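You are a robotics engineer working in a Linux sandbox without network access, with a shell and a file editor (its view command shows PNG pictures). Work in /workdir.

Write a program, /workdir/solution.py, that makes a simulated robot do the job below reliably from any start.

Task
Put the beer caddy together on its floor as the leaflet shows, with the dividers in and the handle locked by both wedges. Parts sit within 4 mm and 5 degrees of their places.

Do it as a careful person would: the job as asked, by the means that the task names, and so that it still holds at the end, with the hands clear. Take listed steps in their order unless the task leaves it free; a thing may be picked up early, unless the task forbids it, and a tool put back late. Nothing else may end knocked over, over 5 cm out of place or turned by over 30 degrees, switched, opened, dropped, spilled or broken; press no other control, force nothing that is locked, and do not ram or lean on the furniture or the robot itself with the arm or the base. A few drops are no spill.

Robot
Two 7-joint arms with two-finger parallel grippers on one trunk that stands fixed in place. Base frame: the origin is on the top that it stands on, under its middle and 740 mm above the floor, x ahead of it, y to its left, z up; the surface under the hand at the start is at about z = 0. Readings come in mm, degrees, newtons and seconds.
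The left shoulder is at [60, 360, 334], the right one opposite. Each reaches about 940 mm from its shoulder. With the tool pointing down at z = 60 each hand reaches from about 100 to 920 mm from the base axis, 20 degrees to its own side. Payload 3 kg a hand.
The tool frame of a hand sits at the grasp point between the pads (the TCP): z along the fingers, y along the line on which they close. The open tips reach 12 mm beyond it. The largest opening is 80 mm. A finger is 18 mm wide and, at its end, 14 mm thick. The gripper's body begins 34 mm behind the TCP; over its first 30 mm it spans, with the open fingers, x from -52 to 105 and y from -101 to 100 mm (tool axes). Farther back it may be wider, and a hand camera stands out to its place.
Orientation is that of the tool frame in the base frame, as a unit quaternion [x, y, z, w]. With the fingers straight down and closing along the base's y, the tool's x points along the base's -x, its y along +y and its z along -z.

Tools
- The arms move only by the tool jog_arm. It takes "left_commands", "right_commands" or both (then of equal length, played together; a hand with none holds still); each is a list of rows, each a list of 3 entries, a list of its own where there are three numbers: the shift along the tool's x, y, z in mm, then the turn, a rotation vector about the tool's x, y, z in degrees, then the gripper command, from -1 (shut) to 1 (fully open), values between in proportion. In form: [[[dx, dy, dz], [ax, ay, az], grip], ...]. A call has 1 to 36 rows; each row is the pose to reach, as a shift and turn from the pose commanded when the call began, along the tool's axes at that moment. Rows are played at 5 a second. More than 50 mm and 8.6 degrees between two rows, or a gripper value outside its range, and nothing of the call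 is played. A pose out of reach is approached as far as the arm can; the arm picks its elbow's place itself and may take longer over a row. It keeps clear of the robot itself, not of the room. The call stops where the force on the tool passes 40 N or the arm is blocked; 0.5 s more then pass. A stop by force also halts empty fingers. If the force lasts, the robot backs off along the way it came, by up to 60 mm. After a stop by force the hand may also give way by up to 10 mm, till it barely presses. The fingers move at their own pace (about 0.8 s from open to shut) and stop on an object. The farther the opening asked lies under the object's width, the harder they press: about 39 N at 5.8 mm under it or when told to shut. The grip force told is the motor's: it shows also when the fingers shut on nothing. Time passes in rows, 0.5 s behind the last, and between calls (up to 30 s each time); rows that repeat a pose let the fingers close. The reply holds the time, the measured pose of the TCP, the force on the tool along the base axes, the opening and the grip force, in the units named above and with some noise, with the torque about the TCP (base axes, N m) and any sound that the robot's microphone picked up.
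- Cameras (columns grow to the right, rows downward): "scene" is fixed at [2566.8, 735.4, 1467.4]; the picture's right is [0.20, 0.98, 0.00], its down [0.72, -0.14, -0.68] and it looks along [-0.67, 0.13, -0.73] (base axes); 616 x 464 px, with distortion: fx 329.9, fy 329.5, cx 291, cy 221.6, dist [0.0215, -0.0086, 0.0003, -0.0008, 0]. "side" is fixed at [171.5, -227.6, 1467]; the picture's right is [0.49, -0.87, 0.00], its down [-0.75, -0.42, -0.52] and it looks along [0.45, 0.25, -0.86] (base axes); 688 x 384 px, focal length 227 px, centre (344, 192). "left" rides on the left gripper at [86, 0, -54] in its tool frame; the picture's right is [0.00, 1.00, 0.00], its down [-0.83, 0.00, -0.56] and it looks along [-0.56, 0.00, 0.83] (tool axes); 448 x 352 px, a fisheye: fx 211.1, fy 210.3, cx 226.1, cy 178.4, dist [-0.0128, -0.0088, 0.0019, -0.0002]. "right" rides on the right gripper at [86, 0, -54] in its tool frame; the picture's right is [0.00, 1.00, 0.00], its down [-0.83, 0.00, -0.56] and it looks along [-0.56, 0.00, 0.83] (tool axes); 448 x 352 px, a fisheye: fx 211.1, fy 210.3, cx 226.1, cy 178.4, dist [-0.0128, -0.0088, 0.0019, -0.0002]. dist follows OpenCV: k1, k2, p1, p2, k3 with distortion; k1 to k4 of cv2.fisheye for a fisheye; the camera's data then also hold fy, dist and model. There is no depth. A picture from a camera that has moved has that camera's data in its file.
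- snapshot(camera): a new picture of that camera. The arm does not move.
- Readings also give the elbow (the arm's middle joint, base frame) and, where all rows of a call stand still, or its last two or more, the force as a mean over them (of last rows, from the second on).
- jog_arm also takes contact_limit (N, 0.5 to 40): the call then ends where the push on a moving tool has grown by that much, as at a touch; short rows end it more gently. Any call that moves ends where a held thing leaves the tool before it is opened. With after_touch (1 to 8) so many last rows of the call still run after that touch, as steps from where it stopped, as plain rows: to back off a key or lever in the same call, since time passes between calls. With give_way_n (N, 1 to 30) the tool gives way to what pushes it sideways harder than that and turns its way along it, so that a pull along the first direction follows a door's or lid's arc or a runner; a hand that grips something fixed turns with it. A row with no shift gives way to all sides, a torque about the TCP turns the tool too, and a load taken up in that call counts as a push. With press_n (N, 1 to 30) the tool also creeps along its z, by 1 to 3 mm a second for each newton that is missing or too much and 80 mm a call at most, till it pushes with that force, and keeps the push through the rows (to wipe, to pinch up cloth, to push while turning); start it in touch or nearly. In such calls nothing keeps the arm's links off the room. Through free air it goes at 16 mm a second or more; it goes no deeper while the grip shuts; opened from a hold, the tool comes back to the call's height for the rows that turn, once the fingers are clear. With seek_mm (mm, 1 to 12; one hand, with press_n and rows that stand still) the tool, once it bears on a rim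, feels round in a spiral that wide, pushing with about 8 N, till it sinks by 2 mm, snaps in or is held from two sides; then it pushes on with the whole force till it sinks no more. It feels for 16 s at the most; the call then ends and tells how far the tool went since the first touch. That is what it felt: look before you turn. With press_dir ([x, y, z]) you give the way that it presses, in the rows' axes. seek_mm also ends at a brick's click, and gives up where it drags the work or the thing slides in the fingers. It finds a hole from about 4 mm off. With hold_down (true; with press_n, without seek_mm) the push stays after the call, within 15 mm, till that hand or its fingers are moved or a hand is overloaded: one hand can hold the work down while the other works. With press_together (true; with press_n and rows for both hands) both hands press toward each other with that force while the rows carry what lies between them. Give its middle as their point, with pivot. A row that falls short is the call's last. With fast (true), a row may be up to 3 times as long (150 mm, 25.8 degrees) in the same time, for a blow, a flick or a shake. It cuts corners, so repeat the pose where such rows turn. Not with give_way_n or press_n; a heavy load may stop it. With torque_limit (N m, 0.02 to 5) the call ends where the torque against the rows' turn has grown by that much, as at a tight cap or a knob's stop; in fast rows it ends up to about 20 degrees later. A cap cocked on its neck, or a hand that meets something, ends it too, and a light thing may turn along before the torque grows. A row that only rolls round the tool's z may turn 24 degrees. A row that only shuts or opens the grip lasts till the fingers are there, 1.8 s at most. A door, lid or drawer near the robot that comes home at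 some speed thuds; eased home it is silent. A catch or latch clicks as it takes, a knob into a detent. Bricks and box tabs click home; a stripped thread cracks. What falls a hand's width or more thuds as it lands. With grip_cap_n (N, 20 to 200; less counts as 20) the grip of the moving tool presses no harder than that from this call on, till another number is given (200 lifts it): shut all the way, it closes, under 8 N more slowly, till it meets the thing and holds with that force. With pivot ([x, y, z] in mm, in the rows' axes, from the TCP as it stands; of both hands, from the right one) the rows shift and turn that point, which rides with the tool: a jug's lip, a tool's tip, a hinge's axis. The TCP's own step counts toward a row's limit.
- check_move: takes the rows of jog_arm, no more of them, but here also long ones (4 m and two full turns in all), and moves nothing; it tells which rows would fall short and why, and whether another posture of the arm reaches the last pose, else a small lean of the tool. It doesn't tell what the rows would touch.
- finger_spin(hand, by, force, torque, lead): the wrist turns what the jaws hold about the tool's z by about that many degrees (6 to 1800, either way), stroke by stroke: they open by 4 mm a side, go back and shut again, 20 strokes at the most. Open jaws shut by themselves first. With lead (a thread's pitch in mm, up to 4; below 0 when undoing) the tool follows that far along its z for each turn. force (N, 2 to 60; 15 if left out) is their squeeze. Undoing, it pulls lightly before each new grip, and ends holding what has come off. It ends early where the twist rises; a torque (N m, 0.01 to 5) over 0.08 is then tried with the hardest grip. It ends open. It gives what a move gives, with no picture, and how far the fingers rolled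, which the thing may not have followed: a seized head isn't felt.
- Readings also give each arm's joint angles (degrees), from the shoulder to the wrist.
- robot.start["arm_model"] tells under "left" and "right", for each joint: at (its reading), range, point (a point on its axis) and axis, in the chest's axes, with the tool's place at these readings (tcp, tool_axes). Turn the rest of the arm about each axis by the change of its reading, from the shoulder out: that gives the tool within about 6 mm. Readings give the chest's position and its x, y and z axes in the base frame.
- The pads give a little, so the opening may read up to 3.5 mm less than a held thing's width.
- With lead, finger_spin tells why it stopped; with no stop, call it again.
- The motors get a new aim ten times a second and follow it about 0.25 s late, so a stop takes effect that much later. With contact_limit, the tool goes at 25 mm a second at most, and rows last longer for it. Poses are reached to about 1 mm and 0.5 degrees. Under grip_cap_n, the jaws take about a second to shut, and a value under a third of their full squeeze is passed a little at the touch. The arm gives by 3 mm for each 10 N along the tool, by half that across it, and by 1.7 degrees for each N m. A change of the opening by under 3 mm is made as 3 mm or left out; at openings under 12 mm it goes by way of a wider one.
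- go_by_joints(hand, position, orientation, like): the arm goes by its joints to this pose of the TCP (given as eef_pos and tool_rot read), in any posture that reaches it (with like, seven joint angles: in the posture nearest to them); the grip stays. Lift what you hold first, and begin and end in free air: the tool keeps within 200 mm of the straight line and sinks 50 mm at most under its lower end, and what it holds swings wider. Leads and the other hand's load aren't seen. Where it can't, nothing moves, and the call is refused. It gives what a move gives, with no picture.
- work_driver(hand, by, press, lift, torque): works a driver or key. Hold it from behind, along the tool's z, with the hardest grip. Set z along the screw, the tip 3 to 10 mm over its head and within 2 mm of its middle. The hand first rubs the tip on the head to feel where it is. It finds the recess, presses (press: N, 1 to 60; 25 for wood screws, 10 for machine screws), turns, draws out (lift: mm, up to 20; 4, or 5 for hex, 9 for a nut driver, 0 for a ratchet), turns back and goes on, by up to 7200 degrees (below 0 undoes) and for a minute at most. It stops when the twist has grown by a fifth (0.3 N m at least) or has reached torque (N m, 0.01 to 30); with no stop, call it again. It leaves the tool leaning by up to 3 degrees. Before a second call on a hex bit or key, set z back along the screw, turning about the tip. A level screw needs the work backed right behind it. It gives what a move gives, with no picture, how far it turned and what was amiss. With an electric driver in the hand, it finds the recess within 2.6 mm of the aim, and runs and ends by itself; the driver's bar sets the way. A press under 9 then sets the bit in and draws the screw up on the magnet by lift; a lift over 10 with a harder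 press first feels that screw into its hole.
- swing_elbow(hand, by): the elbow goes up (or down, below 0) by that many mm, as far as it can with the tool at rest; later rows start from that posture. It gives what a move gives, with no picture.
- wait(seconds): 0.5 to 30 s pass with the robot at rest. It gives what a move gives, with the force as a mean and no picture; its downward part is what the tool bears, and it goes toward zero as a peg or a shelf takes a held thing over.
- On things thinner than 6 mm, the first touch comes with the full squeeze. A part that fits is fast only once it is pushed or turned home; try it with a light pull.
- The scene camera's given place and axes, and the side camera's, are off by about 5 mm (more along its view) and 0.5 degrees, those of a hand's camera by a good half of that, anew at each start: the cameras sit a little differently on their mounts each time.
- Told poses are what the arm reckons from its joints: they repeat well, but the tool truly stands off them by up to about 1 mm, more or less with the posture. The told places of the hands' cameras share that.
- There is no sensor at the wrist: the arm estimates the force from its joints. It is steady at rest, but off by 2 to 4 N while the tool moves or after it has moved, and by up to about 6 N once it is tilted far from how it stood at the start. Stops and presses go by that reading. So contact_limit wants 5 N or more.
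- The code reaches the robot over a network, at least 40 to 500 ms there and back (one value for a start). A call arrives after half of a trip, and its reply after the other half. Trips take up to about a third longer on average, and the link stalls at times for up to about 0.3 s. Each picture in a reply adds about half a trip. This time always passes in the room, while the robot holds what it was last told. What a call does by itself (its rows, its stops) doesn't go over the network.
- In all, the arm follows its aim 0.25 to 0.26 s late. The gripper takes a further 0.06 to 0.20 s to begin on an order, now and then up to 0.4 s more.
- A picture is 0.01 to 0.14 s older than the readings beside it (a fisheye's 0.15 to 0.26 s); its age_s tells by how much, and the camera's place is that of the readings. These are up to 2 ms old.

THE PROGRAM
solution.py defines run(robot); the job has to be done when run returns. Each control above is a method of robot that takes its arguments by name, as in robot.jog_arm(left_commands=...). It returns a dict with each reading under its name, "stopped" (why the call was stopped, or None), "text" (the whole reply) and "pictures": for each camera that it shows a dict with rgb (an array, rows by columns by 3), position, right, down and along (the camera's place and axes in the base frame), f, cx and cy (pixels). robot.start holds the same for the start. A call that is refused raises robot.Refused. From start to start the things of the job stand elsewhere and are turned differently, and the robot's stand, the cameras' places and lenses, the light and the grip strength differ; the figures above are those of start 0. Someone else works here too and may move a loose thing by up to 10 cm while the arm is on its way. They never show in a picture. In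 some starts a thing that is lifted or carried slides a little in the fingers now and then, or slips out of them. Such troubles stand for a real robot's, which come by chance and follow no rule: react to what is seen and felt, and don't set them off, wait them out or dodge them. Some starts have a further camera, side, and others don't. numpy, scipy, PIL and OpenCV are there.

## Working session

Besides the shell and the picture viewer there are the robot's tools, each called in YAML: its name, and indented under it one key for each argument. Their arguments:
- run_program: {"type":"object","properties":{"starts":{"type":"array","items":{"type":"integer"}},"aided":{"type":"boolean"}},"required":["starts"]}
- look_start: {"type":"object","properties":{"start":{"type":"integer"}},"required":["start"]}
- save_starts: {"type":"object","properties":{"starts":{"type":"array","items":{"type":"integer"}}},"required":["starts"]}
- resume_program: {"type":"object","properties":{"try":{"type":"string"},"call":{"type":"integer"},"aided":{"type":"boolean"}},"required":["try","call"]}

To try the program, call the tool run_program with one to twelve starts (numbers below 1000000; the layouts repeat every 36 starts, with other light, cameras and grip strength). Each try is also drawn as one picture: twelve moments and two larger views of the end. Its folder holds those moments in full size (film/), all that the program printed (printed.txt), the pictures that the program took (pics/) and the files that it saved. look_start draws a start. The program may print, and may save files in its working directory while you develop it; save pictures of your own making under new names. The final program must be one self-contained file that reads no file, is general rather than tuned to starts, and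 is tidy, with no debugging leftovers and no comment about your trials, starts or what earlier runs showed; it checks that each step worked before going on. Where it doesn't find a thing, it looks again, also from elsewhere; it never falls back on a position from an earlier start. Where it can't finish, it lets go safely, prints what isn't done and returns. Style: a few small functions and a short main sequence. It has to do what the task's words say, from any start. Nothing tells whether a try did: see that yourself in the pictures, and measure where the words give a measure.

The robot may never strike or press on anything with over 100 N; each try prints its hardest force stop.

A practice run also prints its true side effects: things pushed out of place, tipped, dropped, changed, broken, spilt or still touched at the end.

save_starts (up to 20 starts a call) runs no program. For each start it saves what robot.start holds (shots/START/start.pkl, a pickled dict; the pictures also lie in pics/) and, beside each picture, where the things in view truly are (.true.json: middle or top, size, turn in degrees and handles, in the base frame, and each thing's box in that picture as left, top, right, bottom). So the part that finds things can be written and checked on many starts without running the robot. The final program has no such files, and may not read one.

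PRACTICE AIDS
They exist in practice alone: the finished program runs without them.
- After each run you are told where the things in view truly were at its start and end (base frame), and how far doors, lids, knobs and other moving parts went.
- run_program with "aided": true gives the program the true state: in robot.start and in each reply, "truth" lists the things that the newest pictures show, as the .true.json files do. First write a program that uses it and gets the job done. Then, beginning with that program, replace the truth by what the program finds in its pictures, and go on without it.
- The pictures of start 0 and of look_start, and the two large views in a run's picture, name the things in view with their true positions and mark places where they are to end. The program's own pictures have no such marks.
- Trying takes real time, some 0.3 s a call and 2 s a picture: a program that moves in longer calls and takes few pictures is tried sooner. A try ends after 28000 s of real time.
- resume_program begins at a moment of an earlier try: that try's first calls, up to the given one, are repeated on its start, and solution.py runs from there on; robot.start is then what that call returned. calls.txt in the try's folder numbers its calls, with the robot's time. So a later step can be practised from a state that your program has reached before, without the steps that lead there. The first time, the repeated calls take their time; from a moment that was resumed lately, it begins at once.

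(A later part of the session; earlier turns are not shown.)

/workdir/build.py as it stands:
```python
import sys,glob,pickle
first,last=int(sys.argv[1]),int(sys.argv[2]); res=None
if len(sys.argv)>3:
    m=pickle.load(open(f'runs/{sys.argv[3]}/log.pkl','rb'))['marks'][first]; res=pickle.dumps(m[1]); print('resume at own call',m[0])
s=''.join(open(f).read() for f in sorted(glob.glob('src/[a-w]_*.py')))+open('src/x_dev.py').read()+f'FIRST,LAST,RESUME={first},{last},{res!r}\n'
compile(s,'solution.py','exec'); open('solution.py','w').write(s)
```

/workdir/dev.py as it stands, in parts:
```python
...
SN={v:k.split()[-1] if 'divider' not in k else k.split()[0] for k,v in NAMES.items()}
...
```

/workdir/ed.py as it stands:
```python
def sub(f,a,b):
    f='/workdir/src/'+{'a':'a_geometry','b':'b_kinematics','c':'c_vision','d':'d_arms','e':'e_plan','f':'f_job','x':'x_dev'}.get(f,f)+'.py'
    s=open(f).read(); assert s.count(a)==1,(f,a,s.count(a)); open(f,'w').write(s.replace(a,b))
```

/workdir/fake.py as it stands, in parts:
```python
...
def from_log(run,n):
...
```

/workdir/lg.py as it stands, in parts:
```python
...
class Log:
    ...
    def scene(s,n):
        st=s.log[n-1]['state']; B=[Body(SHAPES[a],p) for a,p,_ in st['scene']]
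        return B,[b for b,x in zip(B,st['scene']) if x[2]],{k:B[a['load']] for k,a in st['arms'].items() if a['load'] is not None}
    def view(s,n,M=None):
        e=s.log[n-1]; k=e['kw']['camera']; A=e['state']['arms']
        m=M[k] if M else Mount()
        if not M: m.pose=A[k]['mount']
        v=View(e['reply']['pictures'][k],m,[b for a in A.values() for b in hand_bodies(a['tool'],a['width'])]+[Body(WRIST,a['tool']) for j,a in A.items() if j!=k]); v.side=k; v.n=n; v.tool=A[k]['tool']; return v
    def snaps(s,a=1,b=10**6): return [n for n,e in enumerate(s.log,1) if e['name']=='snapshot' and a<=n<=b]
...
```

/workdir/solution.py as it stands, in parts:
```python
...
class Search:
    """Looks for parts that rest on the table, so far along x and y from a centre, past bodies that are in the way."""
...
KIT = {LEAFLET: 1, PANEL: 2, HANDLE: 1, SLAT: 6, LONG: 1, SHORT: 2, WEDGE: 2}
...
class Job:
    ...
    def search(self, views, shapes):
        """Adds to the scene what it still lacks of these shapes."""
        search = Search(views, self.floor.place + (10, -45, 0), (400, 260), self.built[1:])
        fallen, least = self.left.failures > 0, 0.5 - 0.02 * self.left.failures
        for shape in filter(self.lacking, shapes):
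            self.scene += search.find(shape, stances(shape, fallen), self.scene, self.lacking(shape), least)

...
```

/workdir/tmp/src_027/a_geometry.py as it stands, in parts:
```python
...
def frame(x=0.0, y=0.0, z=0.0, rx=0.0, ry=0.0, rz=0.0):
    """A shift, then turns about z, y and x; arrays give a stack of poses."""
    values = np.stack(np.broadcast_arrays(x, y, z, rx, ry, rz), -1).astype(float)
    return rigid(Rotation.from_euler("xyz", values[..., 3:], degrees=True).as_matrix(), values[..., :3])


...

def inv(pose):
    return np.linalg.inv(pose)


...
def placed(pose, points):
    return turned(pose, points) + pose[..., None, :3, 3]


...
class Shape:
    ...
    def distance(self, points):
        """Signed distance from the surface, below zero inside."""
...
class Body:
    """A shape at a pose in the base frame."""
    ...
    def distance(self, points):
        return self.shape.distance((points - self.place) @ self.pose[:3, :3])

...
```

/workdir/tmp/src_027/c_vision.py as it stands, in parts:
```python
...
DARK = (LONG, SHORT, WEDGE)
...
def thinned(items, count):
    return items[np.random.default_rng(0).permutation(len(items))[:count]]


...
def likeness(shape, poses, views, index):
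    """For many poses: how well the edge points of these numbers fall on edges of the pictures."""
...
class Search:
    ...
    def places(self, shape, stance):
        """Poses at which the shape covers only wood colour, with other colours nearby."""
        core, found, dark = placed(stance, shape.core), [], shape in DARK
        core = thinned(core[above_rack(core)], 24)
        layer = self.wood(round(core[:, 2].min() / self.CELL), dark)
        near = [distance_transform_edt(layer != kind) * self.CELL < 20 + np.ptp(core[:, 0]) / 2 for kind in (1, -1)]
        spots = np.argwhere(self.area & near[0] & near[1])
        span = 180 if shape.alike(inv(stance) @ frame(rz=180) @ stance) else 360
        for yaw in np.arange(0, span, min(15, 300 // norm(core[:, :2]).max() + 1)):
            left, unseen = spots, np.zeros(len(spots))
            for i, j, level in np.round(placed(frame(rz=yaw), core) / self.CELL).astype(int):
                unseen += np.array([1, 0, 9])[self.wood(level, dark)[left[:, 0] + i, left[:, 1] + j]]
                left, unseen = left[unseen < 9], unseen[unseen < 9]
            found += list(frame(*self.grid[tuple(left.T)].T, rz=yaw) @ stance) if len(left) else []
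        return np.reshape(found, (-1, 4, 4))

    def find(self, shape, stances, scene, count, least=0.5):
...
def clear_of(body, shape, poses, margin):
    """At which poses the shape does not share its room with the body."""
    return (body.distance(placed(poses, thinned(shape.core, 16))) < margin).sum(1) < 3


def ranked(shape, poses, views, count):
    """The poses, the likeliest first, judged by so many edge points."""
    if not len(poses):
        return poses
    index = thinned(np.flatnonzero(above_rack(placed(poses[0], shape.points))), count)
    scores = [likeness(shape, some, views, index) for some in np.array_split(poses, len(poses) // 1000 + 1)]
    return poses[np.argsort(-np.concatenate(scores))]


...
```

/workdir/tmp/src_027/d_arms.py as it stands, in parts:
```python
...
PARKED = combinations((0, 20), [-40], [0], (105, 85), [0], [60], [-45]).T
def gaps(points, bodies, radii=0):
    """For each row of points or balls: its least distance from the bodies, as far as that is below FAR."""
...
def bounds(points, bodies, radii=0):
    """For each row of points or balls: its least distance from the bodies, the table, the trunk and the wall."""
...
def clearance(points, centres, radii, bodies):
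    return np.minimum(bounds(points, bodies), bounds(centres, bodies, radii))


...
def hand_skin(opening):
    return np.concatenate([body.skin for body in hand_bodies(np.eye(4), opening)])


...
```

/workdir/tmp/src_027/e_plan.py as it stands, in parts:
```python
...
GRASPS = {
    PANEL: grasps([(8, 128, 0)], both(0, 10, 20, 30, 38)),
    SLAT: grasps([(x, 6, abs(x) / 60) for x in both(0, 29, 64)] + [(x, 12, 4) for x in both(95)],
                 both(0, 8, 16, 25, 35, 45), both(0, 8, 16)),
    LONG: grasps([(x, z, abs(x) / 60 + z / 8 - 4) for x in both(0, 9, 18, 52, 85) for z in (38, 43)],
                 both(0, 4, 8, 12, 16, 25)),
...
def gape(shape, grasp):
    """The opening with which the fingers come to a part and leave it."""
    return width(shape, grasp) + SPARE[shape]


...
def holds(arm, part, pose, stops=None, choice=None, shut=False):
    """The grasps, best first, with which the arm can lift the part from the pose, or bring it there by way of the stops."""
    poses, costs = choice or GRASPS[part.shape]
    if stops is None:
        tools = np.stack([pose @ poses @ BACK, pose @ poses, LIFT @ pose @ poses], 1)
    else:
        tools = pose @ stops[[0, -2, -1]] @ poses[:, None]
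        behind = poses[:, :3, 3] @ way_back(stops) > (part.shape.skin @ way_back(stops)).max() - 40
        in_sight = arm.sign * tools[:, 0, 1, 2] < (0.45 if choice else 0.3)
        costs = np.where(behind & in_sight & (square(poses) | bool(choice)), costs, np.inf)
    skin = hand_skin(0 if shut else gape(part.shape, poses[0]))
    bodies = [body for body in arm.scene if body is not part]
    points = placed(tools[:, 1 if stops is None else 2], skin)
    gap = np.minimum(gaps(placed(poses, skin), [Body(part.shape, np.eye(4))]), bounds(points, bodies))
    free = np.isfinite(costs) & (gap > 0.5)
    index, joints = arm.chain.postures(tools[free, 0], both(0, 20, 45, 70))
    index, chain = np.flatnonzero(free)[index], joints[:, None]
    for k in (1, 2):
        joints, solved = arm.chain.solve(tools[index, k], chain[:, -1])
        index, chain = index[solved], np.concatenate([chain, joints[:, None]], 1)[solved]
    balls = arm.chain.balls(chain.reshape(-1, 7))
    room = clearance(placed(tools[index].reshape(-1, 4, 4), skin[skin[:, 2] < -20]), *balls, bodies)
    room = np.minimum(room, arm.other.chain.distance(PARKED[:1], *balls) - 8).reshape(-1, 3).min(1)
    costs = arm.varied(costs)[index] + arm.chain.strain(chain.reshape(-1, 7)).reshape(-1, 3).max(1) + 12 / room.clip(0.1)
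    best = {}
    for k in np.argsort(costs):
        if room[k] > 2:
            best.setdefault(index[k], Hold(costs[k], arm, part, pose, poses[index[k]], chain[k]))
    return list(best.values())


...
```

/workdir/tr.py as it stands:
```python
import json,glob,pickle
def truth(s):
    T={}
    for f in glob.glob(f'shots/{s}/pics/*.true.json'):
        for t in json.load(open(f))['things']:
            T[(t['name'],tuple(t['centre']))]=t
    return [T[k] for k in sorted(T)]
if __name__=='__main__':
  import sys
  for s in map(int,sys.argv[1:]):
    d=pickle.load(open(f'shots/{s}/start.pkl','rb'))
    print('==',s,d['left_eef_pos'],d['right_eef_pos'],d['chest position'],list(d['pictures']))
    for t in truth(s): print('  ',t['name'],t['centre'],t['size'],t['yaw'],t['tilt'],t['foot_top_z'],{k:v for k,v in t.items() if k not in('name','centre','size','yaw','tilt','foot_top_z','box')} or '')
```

```bash
cd /workdir && cat src/f_job.py
```

```text
# ---------------------------------------------------------------- the leaflet's steps

# goals: the part's pose on the caddy's floor, or equal ones; stops: the poses on its way in, seen from the goal;
# watch: target, distance, sides and slant for the other hand's camera, in the goal's axes.
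Step = namedtuple("Step", "name shape goals stops watch")
LAY_READY = Step("handle", HANDLE, frame(-10, 194, rz=(0, 180)), frame(z=(50, 0.5)), ((0, 0, 30), 300, (-90, 90), 55))
STEPS = [
    *(Step("end panel", PANEL, [frame(108 * end, 0, 134, rz=90 * end)], frame(z=(55, 23, 7, -0.5)),
           ((0, 8, -84), 240, 90 - 45 * end, 50)) for end in (1, -1)),
    *(Step("slat", SLAT, [frame(0, 71.5 * side, z, rz=90 - 90 * side)], frame(z=(245 - z, 192 - z, 155 - z, 138 - z, -0.5)),
           ((0, 0, 120 - z), 280, (-90, 90), 58)) for z in (28, 66, 104) for side in (-1, 1)),
    Step("long divider", LONG, frame(0, 0, 51, rz=(0, 180)),
         frame((0, 0, 0, 2.8, 0.8), (70, 0, 0, 0, 0), (255, 130, 14, 5.5, -0.5), ry=(0, 0, 2.5, 2.5, 0)),
         ((0, 0, 80), 270, (-90, 90), 60)),
    *(Step("short divider", SHORT, [frame(34 * end, 0, 54, rz=90 * end)], frame(z=(150, 120, 92, 75, 34)),
           ((0, 0, 86), 280, (40, 140), 50)) for end in (1, -1)),
    Step("handle", HANDLE, [frame(0, 0, 243.2)], frame((-265, -260, -236, -48, -22, 0), 0, (25, 0, 0, 0, 0, 0)),
         ((-114, 0, 0), 200, 300, 65)),
    *(Step("wedge", WEDGE, [frame(124.8 * end, 0, 253.5, rz=90 - 90 * end)], frame((4, 3, 2), 0, (75, 35, 22)),
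           ((0, 0, 9), 190, (-40, 40), 65)) for end in (-1, 1)),
]
KIT = {LEAFLET: 1, PANEL: 2, HANDLE: 1, SLAT: 6, LONG: 1, SHORT: 2, WEDGE: 2}

# More sights, given like a step's watch.
FROM_ABOVE = {"left": [((200, -40, 60), 430, 125, 35), ((-220, -40, 60), 450, 80, 35), ((-200, 0, 60), 430, 10, 25)],
              "right": [((-250, 0, 60), 420, 60, 15), ((220, -30, 60), 430, 200, 30), ((320, 0, 40), 390, 150, 22)]}
FROM_NEAR = {"left": [((x, -30, 0), 250, side, 30) for x, side in ((-60, 20), (0, 90), (60, 160))],
             "right": [((x, -30, 0), 250, side, 30) for x, side in ((0, 270), (60, 180), (-40, 90))]}
BY_THE_ENDS = {"left": [((-200, -60, 30), 260, 80, 35), ((210, -50, 30), 260, 100, 40), ((0, 170, 0), 300, 90, 20)],
               "right": [((-180, -110, 30), 220, 90, 20), ((180, -110, 30), 220, 90, 20), ((300, 30, 30), 260, 150, 25)]}
FAR_HOLE = ((102, 0, 0), 200, 240, 65)
FACE_ON = ((0, 0, 0), 240, (-90, 90), 85)
HANDLE_END = ((135, 0, 12), 190, (-55, 55), 55)
WEDGE_SIDE = ((125, 0, 12), 170, (-80, 80), 70)

MOUNT_ERROR = (4, 4, 6, 0.6, 0.6, 0.6)
ARM_ERROR = (0.5, 0.5, 0.5, 0.1, 0.1, 0.1)
CAUGHT = {PANEL: 6, SLAT: 5, LONG: 3.2, SHORT: 5, HANDLE: 6, WEDGE: 4}  # a part that lags this much has caught
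NUDGES = 0.5 * np.array([(0, 0, 0), (0, 0, 0), (0, 1, 0), (0, -1, 0), (1, 0, 1), (-1, 0, -1),
                         (0, 2, 0), (0, -2, 0), (2, 0, 2), (-2, 0, -2)])
LEANS = {PANEL: (frame(z=-127), 4), LONG: (frame(z=-48), 13)}  # a board's foot, and how far it can lean
SWINGS = (-9, 9, -7, 5.5, -4, 3, -2, 1, 0)
SHOVES = (13, 13, 3)


def stances(shape, fallen=False):
    """How a thing stands on the table or in its rack; a slat that has fallen may lie flat on either."""
    if shape is LEAFLET:
        return [frame(z=138, rx=30.2)]
    flat = frame(z=(4.5, 13, 21), rx=90) if fallen and shape is SLAT else []
    return [frame(z=shape.high[2] + (0 if shape in (FLOOR, HANDLE) else 3.7)), *flat]


def short_of(part, pose, way):
    """How far any point of the part is still back from a pose, on the way by which it comes in."""
    return ((placed(inv(pose) @ part.pose, part.shape.skin) - part.shape.skin) @ way).max()


def settle_lean(body, upright, views, scene):
    """Finds out how a board leans that stands loosely on its foot."""
    body.pose = upright
    if body.shape in LEANS:
        foot, most = LEANS[body.shape]
        for angles in (np.linspace(0, most, 11), (0, most / 30)):
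            settle_on(body, body.pose @ foot @ frame(rx=both(*angles)) @ inv(foot), views, scene)


def best(holds_found):
    return sorted(holds_found, key=lambda hold: hold.cost)


def come_to(holds_found):
    """Brings a free hand before the best of the holds, with the other arm parked; gives that hold."""
    for hold in best(hold for hold in holds_found if not hold.arm.load):
        hold.arm.other.park(hold.joints)
        hold.arm.travel(hold.joints[0], hold.joints)
        return hold
    raise Trouble("no free hand reaches the part")


class Job:
    """The two arms, and what they know of the table."""

    def __init__(self, robot):
        self.scene, self.built, self.homes, self.floor, self.source = [], [], {}, None, None
        self.left, self.right = self.arms = [Arm(robot, side, self.scene) for side in ("left", "right")]
        self.left.other, self.right.other = self.right, self.left

    def look(self, *arms):
        arms[0].settle()
        return [arm.look() for arm in arms]

    def find_floor(self):
        for arm in self.arms:
            arm.move(frame(z=max(450 - arm.aim[2, 3], 0)) @ arm.aim, stride=40)
        views = self.look(*self.arms)
        found = Search(views, (550, -50), (330, 450)).find(FLOOR, stances(FLOOR), [], 1)
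        if not found:
            raise Trouble("the caddy's floor is not in sight")
        self.floor = found[0]
        self.floor.pose = self.floor.pose @ frame(rz=0 if self.floor.pose[0, 0] > 0 else 180)
        self.scene[:] = self.built[:] = [self.floor]
        return views

    def calibrate(self, views):
        """Fits the cameras' mounts together with the parts."""
        bodies = [body for body in self.scene if body.shape is not LEAFLET]
        loose = {arm.mount: MOUNT_ERROR for arm in self.arms} | {body: resting(body) for body in bodies}
        self.floor.pose = frame(*self.floor.place[:2], rz=to_step(np.eye(4), self.floor.pose)[5]) @ stances(FLOOR)[0]
        loose[self.floor] = (8, 8, 0.1, 0.02, 0.02, 2)
        fit(views, bodies, self.scene, loose, (5, 4, 3, 2, 1.5))
        fit(views, bodies, self.scene, loose | {view: ARM_ERROR for view in views}, (1.5, 1, 1))

    def lacking(self, shape):
        return KIT[shape] - sum(body.shape is shape for body in self.scene)

    def search(self, views, shapes):
        """Adds to the scene what it still lacks of these shapes."""
        search = Search(views, self.floor.place + (10, -45, 0), (400, 260), self.built[1:])
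        fallen, least = self.left.failures > 0, 0.5 - 0.02 * self.left.failures
        for shape in filter(self.lacking, shapes):
            self.scene += search.find(shape, stances(shape, fallen), self.scene, self.lacking(shape), least)

    def tour(self, sights, lowest):
        """Pictures of points that are given in the axes of the caddy's floor, taken from above that height."""
        views = []
        for arm in self.arms:
            for sight in sights[arm.side]:
                if arm.face(self.floor.pose, *sight, lowest):
                    views += self.look(arm)
            arm.park()
        return views

    def survey(self):
        views = self.find_floor()
        self.right.park()
        for sights, lowest, shapes in ((FROM_ABOVE, 330, (LEAFLET, PANEL)), (FROM_NEAR, 130, KIT)):
            views += self.tour(sights, lowest)
            self.calibrate(views)
            self.search(views, shapes)
        self.calibrate(views)

    def lined_up(self, views):
        """The views, with the arms' small errors taken out by a fit to the caddy."""
        fit(views, self.built, self.scene, {view: ARM_ERROR for view in views}, (2, 1.5, 1))
        return views

    def look_again(self):
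        """Searches for the loose things that are not clearly where they were; one found nowhere else may have stayed."""
        views, doubts = self.lined_up(self.tour(FROM_ABOVE, 330)), {}
        for body in [body for body in self.scene if body not in self.built]:
            if support(body, views, self.scene) < 0.8:
                fit(views, [body], self.scene, {body: (2, 2, 0.3, 0.1, 0.1, 1)}, (2, 1))
                print('again', body.place, round(support(body, views, self.scene), 2))  #D
            doubts[body] = (0.78 if body.shape in (SLAT, HANDLE) else 0.4) - support(body, views, self.scene)
            if doubts[body] > 0:
                self.scene.remove(body)
        self.search(views, KIT)
        if any(map(self.lacking, KIT)):
            self.search(views + self.lined_up(self.tour(BY_THE_ENDS, 130)), KIT)
        for body in sorted(doubts, key=doubts.get):
            if 0 < doubts[body] < 0.2 and self.lacking(body.shape):
                self.scene.append(body)

    def puts(self, step, part, arms, choice=None):
        """The holds with which the arms can put the part in."""
        goals = self.floor.pose @ step.goals
        return best(hold for arm, goal in product(arms, goals) for hold in holds(arm, part, goal, step.stops, choice))

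    def choose(self, step):
        """The best hold for picking up a part for the step."""
        parts = [body for body in self.scene if body.shape is step.shape and body not in self.built]
        if not parts:
            raise Trouble(f"no {step.name} is in sight")
        puts, plans = self.puts(step, parts[0], self.arms), []
        picks = (holds(arm, part, part.pose, choice=FALLEN if part.fallen else None)
                 for part, arm in product(parts, self.arms))
        for pick in best(sum(picks, [])):
            if not puts or plans and pick.cost + puts[0].cost > plans[0].cost:
                break
            costs = [cost for cost, _ in next_grasps(pick.arm, squared(pick.grasp), puts)]
            plans = best(plans + [pick._replace(cost=pick.cost + min(costs, default=np.inf))])
        if not plans or plans[0].cost == np.inf:
            raise Trouble(f"no {step.name} can be gripped")
        return plans[0]

    def look_close(self, arm, part):
        """The pose of a resting part, as the hand that is about to take it sees it."""
        swing = 100 / part.shape.high[0]
        y, yaw = combinations(range(-9, 10), swing * np.arange(-4, 4.1, 0.8))
        views, others, spread = self.look(arm), set(self.scene) - {part}, (swing / 3, 1, 0.3, 0.5, 0.1, swing)
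        seen = best_match(part.shape, part.pose[None], views, others, spread, [FLIP], -1)
        share = support(seen, views, others)
        seen = best_match(part.shape, part.pose @ frame(y=y, rz=yaw), views, others, spread, [FLIP], share + 0.1) or seen
        unclear, moved = support(seen, views, others) < 0.4 - 0.03 * arm.failures, norm(seen.place - part.place) > 6
        if unclear or moved and not arm.failures:
            raise Trouble("the part is no longer where it was seen")
        print('pick', arm.side, part.place, 'moved', to_step(part.pose, seen.pose))  #D
        return seen.pose

    def pick(self, hold):
        arm, part = hold.arm, hold.part
        arm.travel(hold.joints[0], hold.joints)
        self.source = part.pose = self.look_close(arm, part)
        self.grab(arm, part, FLIP @ hold.grasp if apart(hold.pose, part.pose)[1] > 90 else hold.grasp)
        arm.grip = inv(squared(inv(self.source) @ arm.aim))
        arm.move(LIFT @ arm.aim, stride=6)
        return arm

    def grab(self, arm, part, grasp):
        """Shuts the fingers on a part; if their tips meet a rack on the last few mm, they take it that much higher."""
        arm.opening, tool = gape(part.shape, grasp), part.pose @ grasp
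        arm.move(tool @ BACK)
        if not arm.move(tool, contact_limit=10):
            arm.move(arm.aim @ frame(z=-1.5))
        if apart(tool, arm.aim)[0] < 11:
            arm.fingers(0)
            print('width', arm.width, 'force', arm.force)  #D
            if 1 < arm.width < width(part.shape, grasp) + 20:
                return arm.hold(part)
        self.let_go(arm, part)
        raise Trouble("the fingers missed the part")

    def let_go(self, arm, part, *way):
        arm.fingers(gape(part.shape, inv(part.pose) @ arm.tool))
        arm.move(*way or [arm.aim @ BACK], stride=12)
        arm.fingers(WIDE)

    def watch(self, arm):
        """Pictures from both hands, squared with the caddy; notes how its boards lean and where its handle lies."""
        views = self.look(arm, arm.other)
        loose = {view: ARM_ERROR for view in views}
        for body, home in self.homes.items():
            if body.shape is HANDLE:
                loose[body] = (1, 0.3, 0.1, 0.05, 0.05, 0.1)
            else:
                settle_lean(body, home, views, self.scene)
        fit(views, self.built, self.scene, loose, (3, 2, 1.5, 1))
        return views

    def measure(self, arm, doubt=0.0):
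        """Finds out how the load lies in the hand; with more doubt it takes more to believe that it has slid."""
        part, views, grasp = arm.load, self.watch(arm), squared(inv(arm.grip))
        expected = part.pose  #D
        part.pose, closing, others = arm.tool @ inv(grasp), np.abs(grasp[:3, 1]), set(self.scene) - {part}
        play, firm = np.r_[1, 1, 1, 0.05 + closing], np.r_[0.25 + 0.75 * closing, 0.05 + 0.15 * closing]
        slid, flips = Body(part.shape, part.pose), [FLIP] if part.shape is WEDGE else []
        fit(views, [part], others, {part: firm}, (2, 1.5, 1))
        fit(views, [slid], others, {slid: play}, (4, 3, 2, 1.5, 1))
        if (share := support(slid, views, others)) < 0.7:
            x, z, turn = combinations(range(-24, 25, 3), range(-24, 25, 3), both(*range(0, 90 if arm.failures else 19, 3)))
            grips = np.r_[frame(x, 0, z, ry=turn) @ inv(grasp), inv(grasp) @ frame(x=range(-100, 101, 2))]
            grips = grips[part.shape.distance(inv(grips)[:, :3, 3]) < 11]
            slid = best_match(part.shape, arm.tool @ grips, views, others, play, flips, share + 0.1) or slid
        gain = lead(slid, part, views, others)  #D
        if lead(slid, part, views, others) > doubt:
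            part.pose = slid.pose
        fit(views, self.built + [part], self.scene, {part: firm} | {view: ARM_ERROR for view in views}, (1, 1))
        print('in hand', round(support(part, views, others), 2), to_step(expected, part.pose), round(gain, 2))  #D
        if support(part, views, others) < 0.33:
            raise Trouble("the part in the hand is not to be made out")
        arm.hold(part)

    def hand_over(self, giver, step):
        """Passes the load to the other hand, unless it is found to have slid; gives the arm that then holds it."""
        taker, part = giver.other, giver.load
        choices = next_grasps(giver, inv(giver.grip), self.puts(step, part, self.arms))
        centre = self.floor.place + (-60, 70, 430)
        ways = ((grasp, pair) for _, grasp in choices if grasp is not None for pair in meetings(giver, grasp, centre))
        for grasp, postures in ways:
            giver.travel(postures[0])
            expected = part.pose
            taker.face(expected, *FACE_ON, rolls=range(0, 360, 90))
            self.measure(giver)
            if max(apart(expected, part.pose)) > 5:
                return giver
            taker.travel(postures[1])
            self.grab(taker, part, grasp)
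            self.let_go(giver, part)
            giver.park()
            return taker
        raise Trouble("the part cannot be handed over")

    def carry(self, arm, step):
        """Brings the load to the start of its way in, with a grip that suits; gives that hold."""
        for _ in range(5):
            puts = self.puts(step, arm.load, [arm], as_held(arm))
            if not puts:
                arm = self.hand_over(arm, step)
                continue
            arm.grip = inv(puts[0].grasp)
            arm.travel(puts[0].joints[0], puts[0].joints)
            arm.other.face(puts[0].pose, *step.watch, avoid=puts[0].joints)
            self.measure(arm)
            if max(apart(puts[0].grasp, inv(arm.grip))) < 5:
                return puts[0]
        raise Trouble("no grip on the part lets it go in")

    def sways(self):
        """How far the end panels lean along the caddy, at the height of the handle."""
        return [(panel.pose - home)[:3] @ (0, 0, 109.5, 1) @ self.floor.pose[:3, 0]
                for panel, home in self.homes.items() if panel.shape is PANEL]

    def seat(self, put):
        """The part's goal; that of a wedge moves with the panel and the handle beside it."""
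        if put.part.shape is not WEDGE:
            return put.pose
        panel, handle = (to_step(put.pose, body.pose @ inv(home) @ put.pose) for body, home in self.homes.items()
                         if body.shape is not WEDGE and body.distance(put.pose[:3, 3]) < 40)
        return put.pose @ frame((panel[0] + handle[0]) / 2, handle[1])

    def advance(self, put, before, stop, way):
        """Takes the load from one stop to the next; where it catches, it is drawn back and aimed a little aside."""
        arm, part = put.arm, put.part
        for nudge in frame(*(NUDGES * (1 - np.abs(way))).T):
            start, end = tools = self.seat(put) @ nudge @ [before, stop] @ inv(arm.grip)
            if apart(put.grasp, inv(arm.grip))[1] > 12 or arm.collides(tools, self.built):
                break
            arm.move(start, stride=3)
            arm.move(end, stride=max(2, apart(before, stop)[0] / 10), contact_limit=8)
            pressed = arm.force  #D
            self.measure(arm, doubt=0.17)
            lag = short_of(part, self.seat(put) @ stop, way)
            print('stop', stop[:3, 3], 'nudge', nudge[:3, 3], pressed, 'lag', lag.round(1), 'sway', np.array(self.sways()), 'off', to_step(self.seat(put) @ stop, part.pose))  #D
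            if lag < CAUGHT[part.shape] and np.abs(self.sways()).max(initial=0) < 14:
                return
            arm.move(start, stride=5)
        raise Trouble("the part does not go in")

    def insert(self, put, step):
        """Takes the load along the step's stops and lets go; if it does not go in, it is taken out again."""
        arm, part, back = put.arm, put.part, [put.arm.aim]
        try:
            for before, stop in zip(step.stops, step.stops[1:]):
                if part.shape is HANDLE and apart(before, stop)[0] > 100:
                    arm.other.face(put.pose, *FAR_HOLE, avoid=put.joints)
                self.advance(put, before, stop, way_back(step.stops))
                back.insert(0, arm.aim)
        except Trouble:
            in_both_holes = part.shape is HANDLE and apart(put.pose, part.pose)[0] < 26
            if arm.load and not in_both_holes:
                arm.move(*back, stride=5)
                raise
        if part.shape is HANDLE:
            arm.move(self.along(max(self.sways(), key=abs, default=0)) @ arm.aim, arm.aim, stride=2, contact_limit=8)
        self.let_go(arm, part, *[] if part.shape is HANDLE else back[-2:])

    def along(self, shift):
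        """A shift along the caddy."""
        return frame(*shift * self.floor.pose[:3, 0])

    def check(self, put, way):
        """How far short of its place a part has come to rest."""
        part, views, goal = put.part, self.watch(put.arm), self.seat(put)
        rises = frame(*np.outer(way, np.arange(max(short_of(part, goal, way), 0) + 3)))
        settle_lean(part, goal, views, self.scene)
        settle_on(part, part.pose @ rises, views, self.scene)
        fit(views, [part], self.scene, {part: (1,) * 6}, (1.5, 1, 1))
        print('placed', to_step(goal, part.pose), round(support(part, views, self.scene), 2), np.array(self.sways()))  #D
        return short_of(part, goal, way) if support(part, views, self.scene) > 0.36 else np.inf

    def press(self, put):
        """Pushes a part down with the tips of the shut fingers; True if they feel it at its place."""
        arm, part, goal = put.arm, put.part, self.seat(put)
        found = holds(arm, part, goal, frame(z=(70, 0)), PRESSES[part.shape], shut=True)
        if not found:
            raise Trouble("there is no room to push the part home")
        arm.fingers(0)
        arm.travel(found[0].joints[0], found[0].joints)
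        start, over = arm.aim, goal @ found[0].grasp
        arm.move(frame(z=-14) @ over, stride=3, contact_limit=12)
        depth = over[2, 3] - arm.tool[2, 3] - Body(part.shape, goal).distance(placed(over, hand_skin(0))).min()
        part.pose = frame(z=-depth) @ goal
        print('pressed', arm.force, depth.round(1))  #D
        arm.move(start)
        arm.fingers(WIDE)
        return abs(depth) < 3

    def right_divider(self):
        """Sets the long divider upright if it has come to lean in its groove while nothing crosses it yet."""
        divider, step = self.built[-1], next(step for step in STEPS if step.shape is LONG)
        for _ in range(4):
            if divider.shape is not LONG or apart(self.homes[divider], divider.pose)[1] < 4:
                return
            print('righting', to_step(self.homes[divider], divider.pose))  #D
            hold = come_to(self.puts(step, divider, self.arms))
            divider.pose, way = hold.pose, hold.pose @ step.stops[:2] @ hold.grasp
            hold.arm.move(*way)
            self.grab(hold.arm, divider, hold.grasp)
            self.let_go(hold.arm, divider, *way[::-1])
            self.watch(hold.arm)

    def place(self, step):
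        if step.shape is SHORT:
            self.right_divider()
        if step.shape is WEDGE:
            self.centre_handle()
        arm = next((arm for arm in self.arms if arm.load), None) or self.pick(self.choose(step))
        put = self.carry(arm, step)
        self.insert(put, step)
        proud = step.shape is not HANDLE and self.check(put, way_back(step.stops)) > 3
        if (proud or step.shape is WEDGE) and not self.press(put):
            raise Trouble("the part is not at its place")
        if step is not LAY_READY:
            self.homes[put.part] = put.pose
            self.built.append(put.part)

    def view_ends(self, sight):
        """Pictures of both ends of the handle, one from each hand."""
        for arm, end in zip(self.arms, self.floor.pose @ frame(z=243, rz=(180, 0))):
            arm.face(end, *sight)
        return self.watch(self.left)

    def centre_handle(self):
        """Slides the handle to the middle, in swings that die away, so that it draws the end panels upright."""
        handle = next(body for body in self.built if body.shape is HANDLE)
        for slack in (3.5, 4, 5, 6):
            views = self.view_ends(HANDLE_END)
            settle_on(handle, handle.pose @ frame(x=both(*np.arange(0, 10, 0.7))), views, self.scene)
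            off = to_step(self.homes[handle], handle.pose)[0]
            print('centre', off.round(1), np.array(self.sways()))  #D
            if np.abs([1.7 * off, *self.sways()]).max() < slack:
                return
            hold = come_to(hold for arm in self.arms for hold in holds(arm, handle, handle.pose, choice=MIDDLE))
            self.grab(hold.arm, handle, hold.grasp)
            hold.arm.load, middle = None, self.along(-off) @ hold.arm.aim
            hold.arm.move(*(self.along(shift) @ middle for shift in SWINGS), stride=3, contact_limit=10)
            print('slid', hold.arm.force, apart(middle, hold.arm.aim)[0].round(1))  #D
            hold.arm.move(middle, stride=2)
            self.let_go(hold.arm, handle)
            handle.pose = self.homes[handle]
        raise Trouble("the handle does not stay in the middle")

    def shove(self, wedge, depth):
        """Pushes the foot of a wedge's head toward its panel, with the side of the shut fingertips."""
        stops = frame((24, 16, -depth), 0, (50, 0, 0))
        hold = come_to(hold for arm in self.arms for hold in holds(arm, wedge, self.homes[wedge], stops, BESIDE, shut=True))
        above, beside, against = hold.pose @ stops @ hold.grasp
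        hold.arm.fingers(0)
        if hold.arm.move(beside, contact_limit=8):
            hold.arm.move(against, stride=1, contact_limit=8)
        print('shoved', hold.arm.side, hold.arm.force, to_step(against, hold.arm.tool))  #D
        hold.arm.move(above, stride=8)
        hold.arm.fingers(WIDE)

    def right_wedges(self):
        """Sets the wedges flat against the panels, which lean away within their play till the last, short shove."""
        for wedge, depth in zip(self.built[-2:] * 2, SHOVES):
            self.shove(wedge, depth)
        views, (x, tilt) = self.view_ends(WEDGE_SIDE), combinations(range(-4, 5), range(-9, 4, 2))
        for wedge in self.built[-2:]:
            seen = best_match(WEDGE, wedge.pose @ frame(x, ry=tilt), views, set(self.scene) - {wedge},
                              (1.5, 0.5, 0.5, 0.5, 3, 0.5), frame(ry=(3, -3)), 0.35)
            print('\nwedge', seen and (to_step(wedge.pose, seen.pose), round(support(seen, views, set(self.scene) - {wedge}), 2)), np.array(self.sways()))  #D
            if not seen or max(apart(wedge.pose, seen.pose)) > 3 + self.left.failures / 4:
                raise Trouble("a wedge does not stand straight")

    def retry(self, action, *details):
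        """Does the action; after a trouble it clears the empty hands away, looks again and tries anew."""
        for failures in range(5):
            self.left.failures = self.right.failures = failures
            try:
                if failures:
                    self.withdraw()
                    if self.floor and not (self.left.load or self.right.load):
                        self.look_again()
                return action(*details)
            except Trouble as trouble:
                print(f"Setback: {trouble}.")
                last = trouble
        raise last

    def withdraw(self):
        for arm in [arm for arm in self.arms if not arm.load]:
            arm.fingers(max(arm.opening, 25))
            arm.make_way()
            arm.fingers(WIDE)

    def set_down(self):
        """Puts a part that is still in a hand back where it came from, or else down where it is."""
        for arm in [arm for arm in self.arms if arm.load]:
            part = arm.load
            with suppress(Trouble):
                for hold in holds(arm, part, self.source, frame(z=(60, 0)), as_held(arm))[:1]:
                    arm.travel(hold.joints[0], hold.joints)
            with suppress(Trouble):
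                arm.move(frame(z=-part.skin[:, 2].min()) @ arm.aim, contact_limit=6)
            self.let_go(arm, part)

    def mount(self, step):
        """Does a step; a handle that no hand can push all the way in is left to be centred from its middle."""
        if step.shape is HANDLE and not self.puts(step, Body(HANDLE, None), self.arms):
            step = step._replace(stops=step.stops[:-1])
        self.retry(self.place, step)
```

```bash
cd /workdir && cat t_mem.py; cat final.py; cat f2.sh; cat ed.py; df -h . | tail -1; free -m
```

```text
import resource,tracemalloc
from fake import *
print('base MB',resource.getrusage(0).ru_maxrss//1024)
from lg import Log
run='027_start52'; L=Log(run); marks={k:v[0] for k,v in L.marks.items()}
for k in (0,2,8,9,11,12):
    J,_=from_log(run,marks[k]+4); del _
    tracemalloc.start(); t=time.time(); J.choose(STEPS[k]); print(k,STEPS[k].name,tracemalloc.get_traced_memory()[1]>>20,'MB',round(time.time()-t,1)); tracemalloc.stop()
J,_=from_log(run,marks[-1]); V=[L.view(n) for n in L.snaps(1,marks[-1])]; J.scene[:]=[J.floor]
tracemalloc.start(); t=time.time(); J.search(V,KIT); print('search',[x>>20 for x in tracemalloc.get_traced_memory()],'MB',round(time.time()-t,1)); tracemalloc.stop()
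print(len(hand_skin(40)),{SN[k]:len(v[0]) for k,v in GRASPS.items()})
import glob,sys
s=''.join(l for f in sorted(glob.glob('src/[a-w]_*.py')) for l in open(f) if not l.rstrip().endswith('#D'))
compile(s,'solution.py','exec'); open(sys.argv[1] if sys.argv[1:] else 'solution.py','w').write(s)
#!/bin/bash
(timeout 560 python t_fake.py $1 > tmp/fa.txt 2>&1 &  timeout 560 python t_fake.py $2 > tmp/fb.txt 2>&1; wait); cat tmp/fa.txt tmp/fb.txt | sed 's/\.\([] ]\)/\1/g; s/  */ /g' | cut -c1-200
def sub(f,a,b):
    f='/workdir/src/'+{'a':'a_geometry','b':'b_kinematics','c':'c_vision','d':'d_arms','e':'e_plan','f':'f_job','x':'x_dev'}.get(f,f)+'.py'
    s=open(f).read(); assert s.count(a)==1,(f,a,s.count(a)); open(f,'w').write(s.replace(a,b))
/dev/vda        252G   11G   71G  14% /
               total        used        free      shared  buff/cache   available
Mem:            3984         396        1753          13        2078        3588
Swap:              0           0           0
```

```bash
cd /workdir && cat > e_mem.py <<'EOF'
from ed import sub
sub('a','''def inv(pose):''','''def in_batches(function, size, *arrays):
    """What a function gives for all rows of the arrays, worked out for so many at a time."""
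    starts = range(0, max(len(arrays[0]), 1), size)
    return np.concatenate([function(*(array[k:k + size] for array in arrays)) for k in starts])


def inv(pose):''')
sub('e','''    skin = hand_skin(0 if shut else gape(part.shape, poses[0]))
    bodies = [body for body in arm.scene if body is not part]
    points = placed(tools[:, 1 if stops is None else 2], skin)
    gap = np.minimum(gaps(placed(poses, skin), [Body(part.shape, np.eye(4))]), bounds(points, bodies))
    free = np.isfinite(costs) & (gap > 0.5)
''','''    free = np.isfinite(costs) & (in_batches(hand_room, 50, poses, tools[:, 1 if stops is None else 2]) > 0.5)
''')
sub('e','''    balls = arm.chain.balls(chain.reshape(-1, 7))
    room = clearance(placed(tools[index].reshape(-1, 4, 4), skin[skin[:, 2] < -20]), *balls, bodies)
    room = np.minimum(room, arm.other.chain.distance(PARKED[:1], *balls) - 8).reshape(-1, 3).min(1)
''','''    room = in_batches(arm_room, 100, tools[index].reshape(-1, 4, 4), chain.reshape(-1, 7)).reshape(-1, 3).min(1)
''')
sub('e','''by way of the stops."""
    poses, costs = choice or GRASPS[part.shape]
''','''by way of the stops."""
    def hand_room(poses, tools):
        return np.minimum(gaps(placed(poses, skin), [Body(part.shape, np.eye(4))]), bounds(placed(tools, skin), bodies))

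    def arm_room(tools, joints):
        balls = arm.chain.balls(joints)
        return np.minimum(clearance(placed(tools, skin[skin[:, 2] < -20]), *balls, bodies),
                          arm.other.chain.distance(PARKED[:1], *balls) - 8)

    poses, costs = choice or GRASPS[part.shape]
    skin = hand_skin(0 if shut else gape(part.shape, poses[0]))
    bodies = [body for body in arm.scene if body is not part]
''')
sub('c','''        core, found, dark = placed(stance, shape.core), [], shape in DARK
''','''        core, found, dark = placed(stance, shape.core), [np.zeros((0, 4, 4))], shape in DARK
''')
sub('c','''            found += list(frame(*self.grid[tuple(left.T)].T, rz=yaw) @ stance) if len(left) else []
        return np.reshape(found, (-1, 4, 4))
''','''            if len(left):
                found.append(frame(*self.grid[tuple(left.T)].T, rz=yaw) @ stance)
        return np.concatenate(found)
''')
sub('c','''    return (body.distance(placed(poses, thinned(shape.core, 16))) < margin).sum(1) < 3
''','''    core = thinned(shape.core, 16)
    return in_batches(lambda some: (body.distance(placed(some, core)) < margin).sum(1) < 3, 4000, poses)
''')
sub('c','''    scores = [likeness(shape, some, views, index) for some in np.array_split(poses, len(poses) // 1000 + 1)]
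    return poses[np.argsort(-np.concatenate(scores))]
''','''    return poses[np.argsort(-in_batches(lambda some: likeness(shape, some, views, index), 1000, poses))]
''')
EOF
python e_mem.py && python build.py 0 14 && time python t_mem.py
```

```text
base MB 150
0 end panel 6 MB 1.4
2 slat 8 MB 11.3
8 long divider 12 MB 30.9
9 short divider 7 MB 5.9
11 handle 7 MB 7.7
12 wedge 9 MB 1.4
[0.77, 0.77, 0.77] [0.65, 0.65, 0.65] [0.54, 0.53, 0.53] [0.63, 0.63, 0.62] [0.8, 0.78, 0.78] [0.75, 0.75, 0.74] [0.74, 0.73, 0.73] [0.73, 0.73, 0.73] [0.63, 0.63, 0.63] [0.78, 0.77, 0.77] [0.46, 0.44, 0.44] [0.6, 0.6, 0.59] [0.67, 0.66, 0.64] [0.52, 0.52, 0.49] [0.52, 0.5, 0.49] search [59, 211] MB 139.3
832 {'panel': 18, 'slat': 770, 'long': 396, 'short': 572, 'bar': 216, 'wedge': 32}
real	3m19.288s
user	3m18.532s
sys	0m0.826s
```

```bash
cd /workdir && cat > t_mem2.py <<'EOF'
import resource
from fake import *
import solution as S
from lg import Log
run='027_start52'; L=Log(run); marks={k:v[0] for k,v in L.marks.items()}
J,_=from_log(run,marks[-1]); V=[L.view(n) for n in L.snaps(1,marks[-1])]; J.scene[:]=[J.floor]
_p=S.Search.places
def p(self,shape,st):
    t=time.time(); r=_p(self,shape,st); print('\nplaces',SN[shape],len(r),round(time.time()-t,1),round(time.time()-T,1)); return r
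S.Search.places=p
T=time.time(); J.search(V,KIT); print(round(time.time()-T,1))
EOF
python t_mem2.py
```

```text
[0.77, 0.77, 0.77] [0.65, 0.65, 0.65] [0.54, 0.53, 0.53] [0.63, 0.63, 0.62] [0.8, 0.78, 0.78] [0.75, 0.75, 0.74] [0.74, 0.73, 0.73] [0.73, 0.73, 0.73] [0.63, 0.63, 0.63] [0.78, 0.77, 0.77] [0.46, 0.44, 0.44] [0.6, 0.6, 0.59] [0.67, 0.66, 0.64] [0.52, 0.52, 0.49] [0.52, 0.5, 0.49] 98.9
```

```bash
cd /workdir && ls runs 2>/dev/null | tail -15 || ls; cat t_wf.py | head -40; cat dg.py
```

```text
025_start50
026_start46
026_start51
027_start52
027_start53
027_start55
027_start56
027_start57
027_start58
027_start59
027_start60
027_start61
027_start63
027_start64
027_start65
from lg import *
import io,contextlib
ims=[]
for d in sorted(glob.glob('runs/'+sys.argv[1])):
    L=Log(d[5:]); ns=[n for n in L.snaps() if {'show','right_wedges'}&set(L.log[n-1]['where'])][::2]
    for n in ns:
        V=[L.view(n),L.view(n+1)]; B,built,_=L.scene(n+2); H=L.log[n+1]['state']['homes']
        W=[b for b in built if b.shape is WEDGE]; W.sort(key=lambda b:b.place[0]); old=[w.pose for w in W]
        for w in W: w.pose=H[B.index(w)]
        fit(V,built,B,{v:ARM_ERROR for v in V},(3,2,1.5,1)); out=[]
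        for w,o in zip(W,old):
            h=H[B.index(w)]; x,t=combinations(np.arange(-4,4.1,1),range(-9,4,2)); others=set(B)-{w}
            with contextlib.redirect_stdout(io.StringIO()):
                s=best_match(WEDGE,h@frame(x,ry=t),V,others,(1.5,.5,.5,.5,3,.5),frame(ry=(3,-3)),-1)
            out.append(f'{to_step(h,o)[[0,4]].round(1)} -> {to_step(h,s.pose).round(1)} {support(s,V,others):.2f}')
        print(d[5:],n,*out)
import sys,glob,re
for d in sorted(glob.glob('/workdir/runs/'+sys.argv[1])):
    out=[]; 
    for l in open(d+'/printed.txt'):
        l=re.sub(r'head pan, tilt: \[.*?\] ?','',l)
        if re.fullmatch(r'\s+#\d+\s*',l): continue
        if m:=re.match(r'== step (\S+) .*call (\d+)',l): out.append(f'[{m[1]}@{m[2]}]')
        elif 'TROUBLE' in l or 'Setback' in l or 'CRASH' in l or 'Stopped b' in l: out.append('!!'+l.split('TROUBLE')[-1].split('Setback:')[-1].strip()[:40])
        elif l.startswith('REFUSED'): out.append('R')
        elif m:=re.match(r'\s+#(\d+) (.*)',l): out.append('#'+m[1]+('t' if 'force on the tool changed' in l and 'heard' not in l else ' '+m[2][:70]))
        elif m:=re.search(r'lag (\S+) sway \[(.*?)\]',l):
            if float(m[1])>=3.2 or max([abs(float(x)) for x in m[2].split()]+[0])>=8: out.append(f'lag{m[1]}'+(f'sw{[round(float(x)) for x in m[2].split()]}' if max([abs(float(x)) for x in m[2].split()]+[0])>=8 else ''))
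        elif m:=re.search(r'in hand (\S+) \[(.*?)\]',l):
            v=[float(x) for x in m[2].split()]
            if max(map(abs,v))>4 or float(m[1])<.42: out.append(f'hand{m[1]}{[round(x) for x in v]}'.replace(' ',''))
        elif m:=re.search(r'placed \[(.*?)\] (\S+)',l):
            v=[float(x) for x in m[1].split()]
            if max(map(abs,v))>2.5 or float(m[2])<.45: out.append(f'placed{m[2]}{[round(x) for x in v]}'.replace(' ',''))
        elif l.startswith(('pressed','centre','slid','wedge','later')): out.append(re.sub(' +',' ',l.strip()))
    print(d.split('/')[-1],re.sub(r'(\[\S+@\d+\] )+(?=\[\S+@)','',' '.join(out)).replace('R R','RR').replace('R R','RR'))
```

```bash
cd /workdir && sed -i 's/^import solution as S$//; s/S\.Search/Search/g' t_mem2.py && python t_mem2.py
```

```text
places leaflet 611492 2.5 2.6
[0.77, 0.77, 0.77] 
places panel 133109 2.8 41.7
[0.65, 0.65, 0.65] [0.54, 0.53, 0.53] 
places bar 166663 0.9 53.6
[0.63, 0.63, 0.62] 
places slat 267816 1.0 66.4
[0.8, 0.78, 0.78] [0.75, 0.75, 0.74] [0.74, 0.73, 0.73] [0.73, 0.73, 0.73] [0.63, 0.63, 0.63] [0.78, 0.77, 0.77] 
places long 633 1.4 92.1
[0.46, 0.44, 0.44] 
places short 1209 0.4 93.2
[0.6, 0.6, 0.59] [0.67, 0.66, 0.64] 
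places wedge 15631 0.0 94.9
[0.52, 0.52, 0.49] [0.52, 0.5, 0.49] 97.7
```

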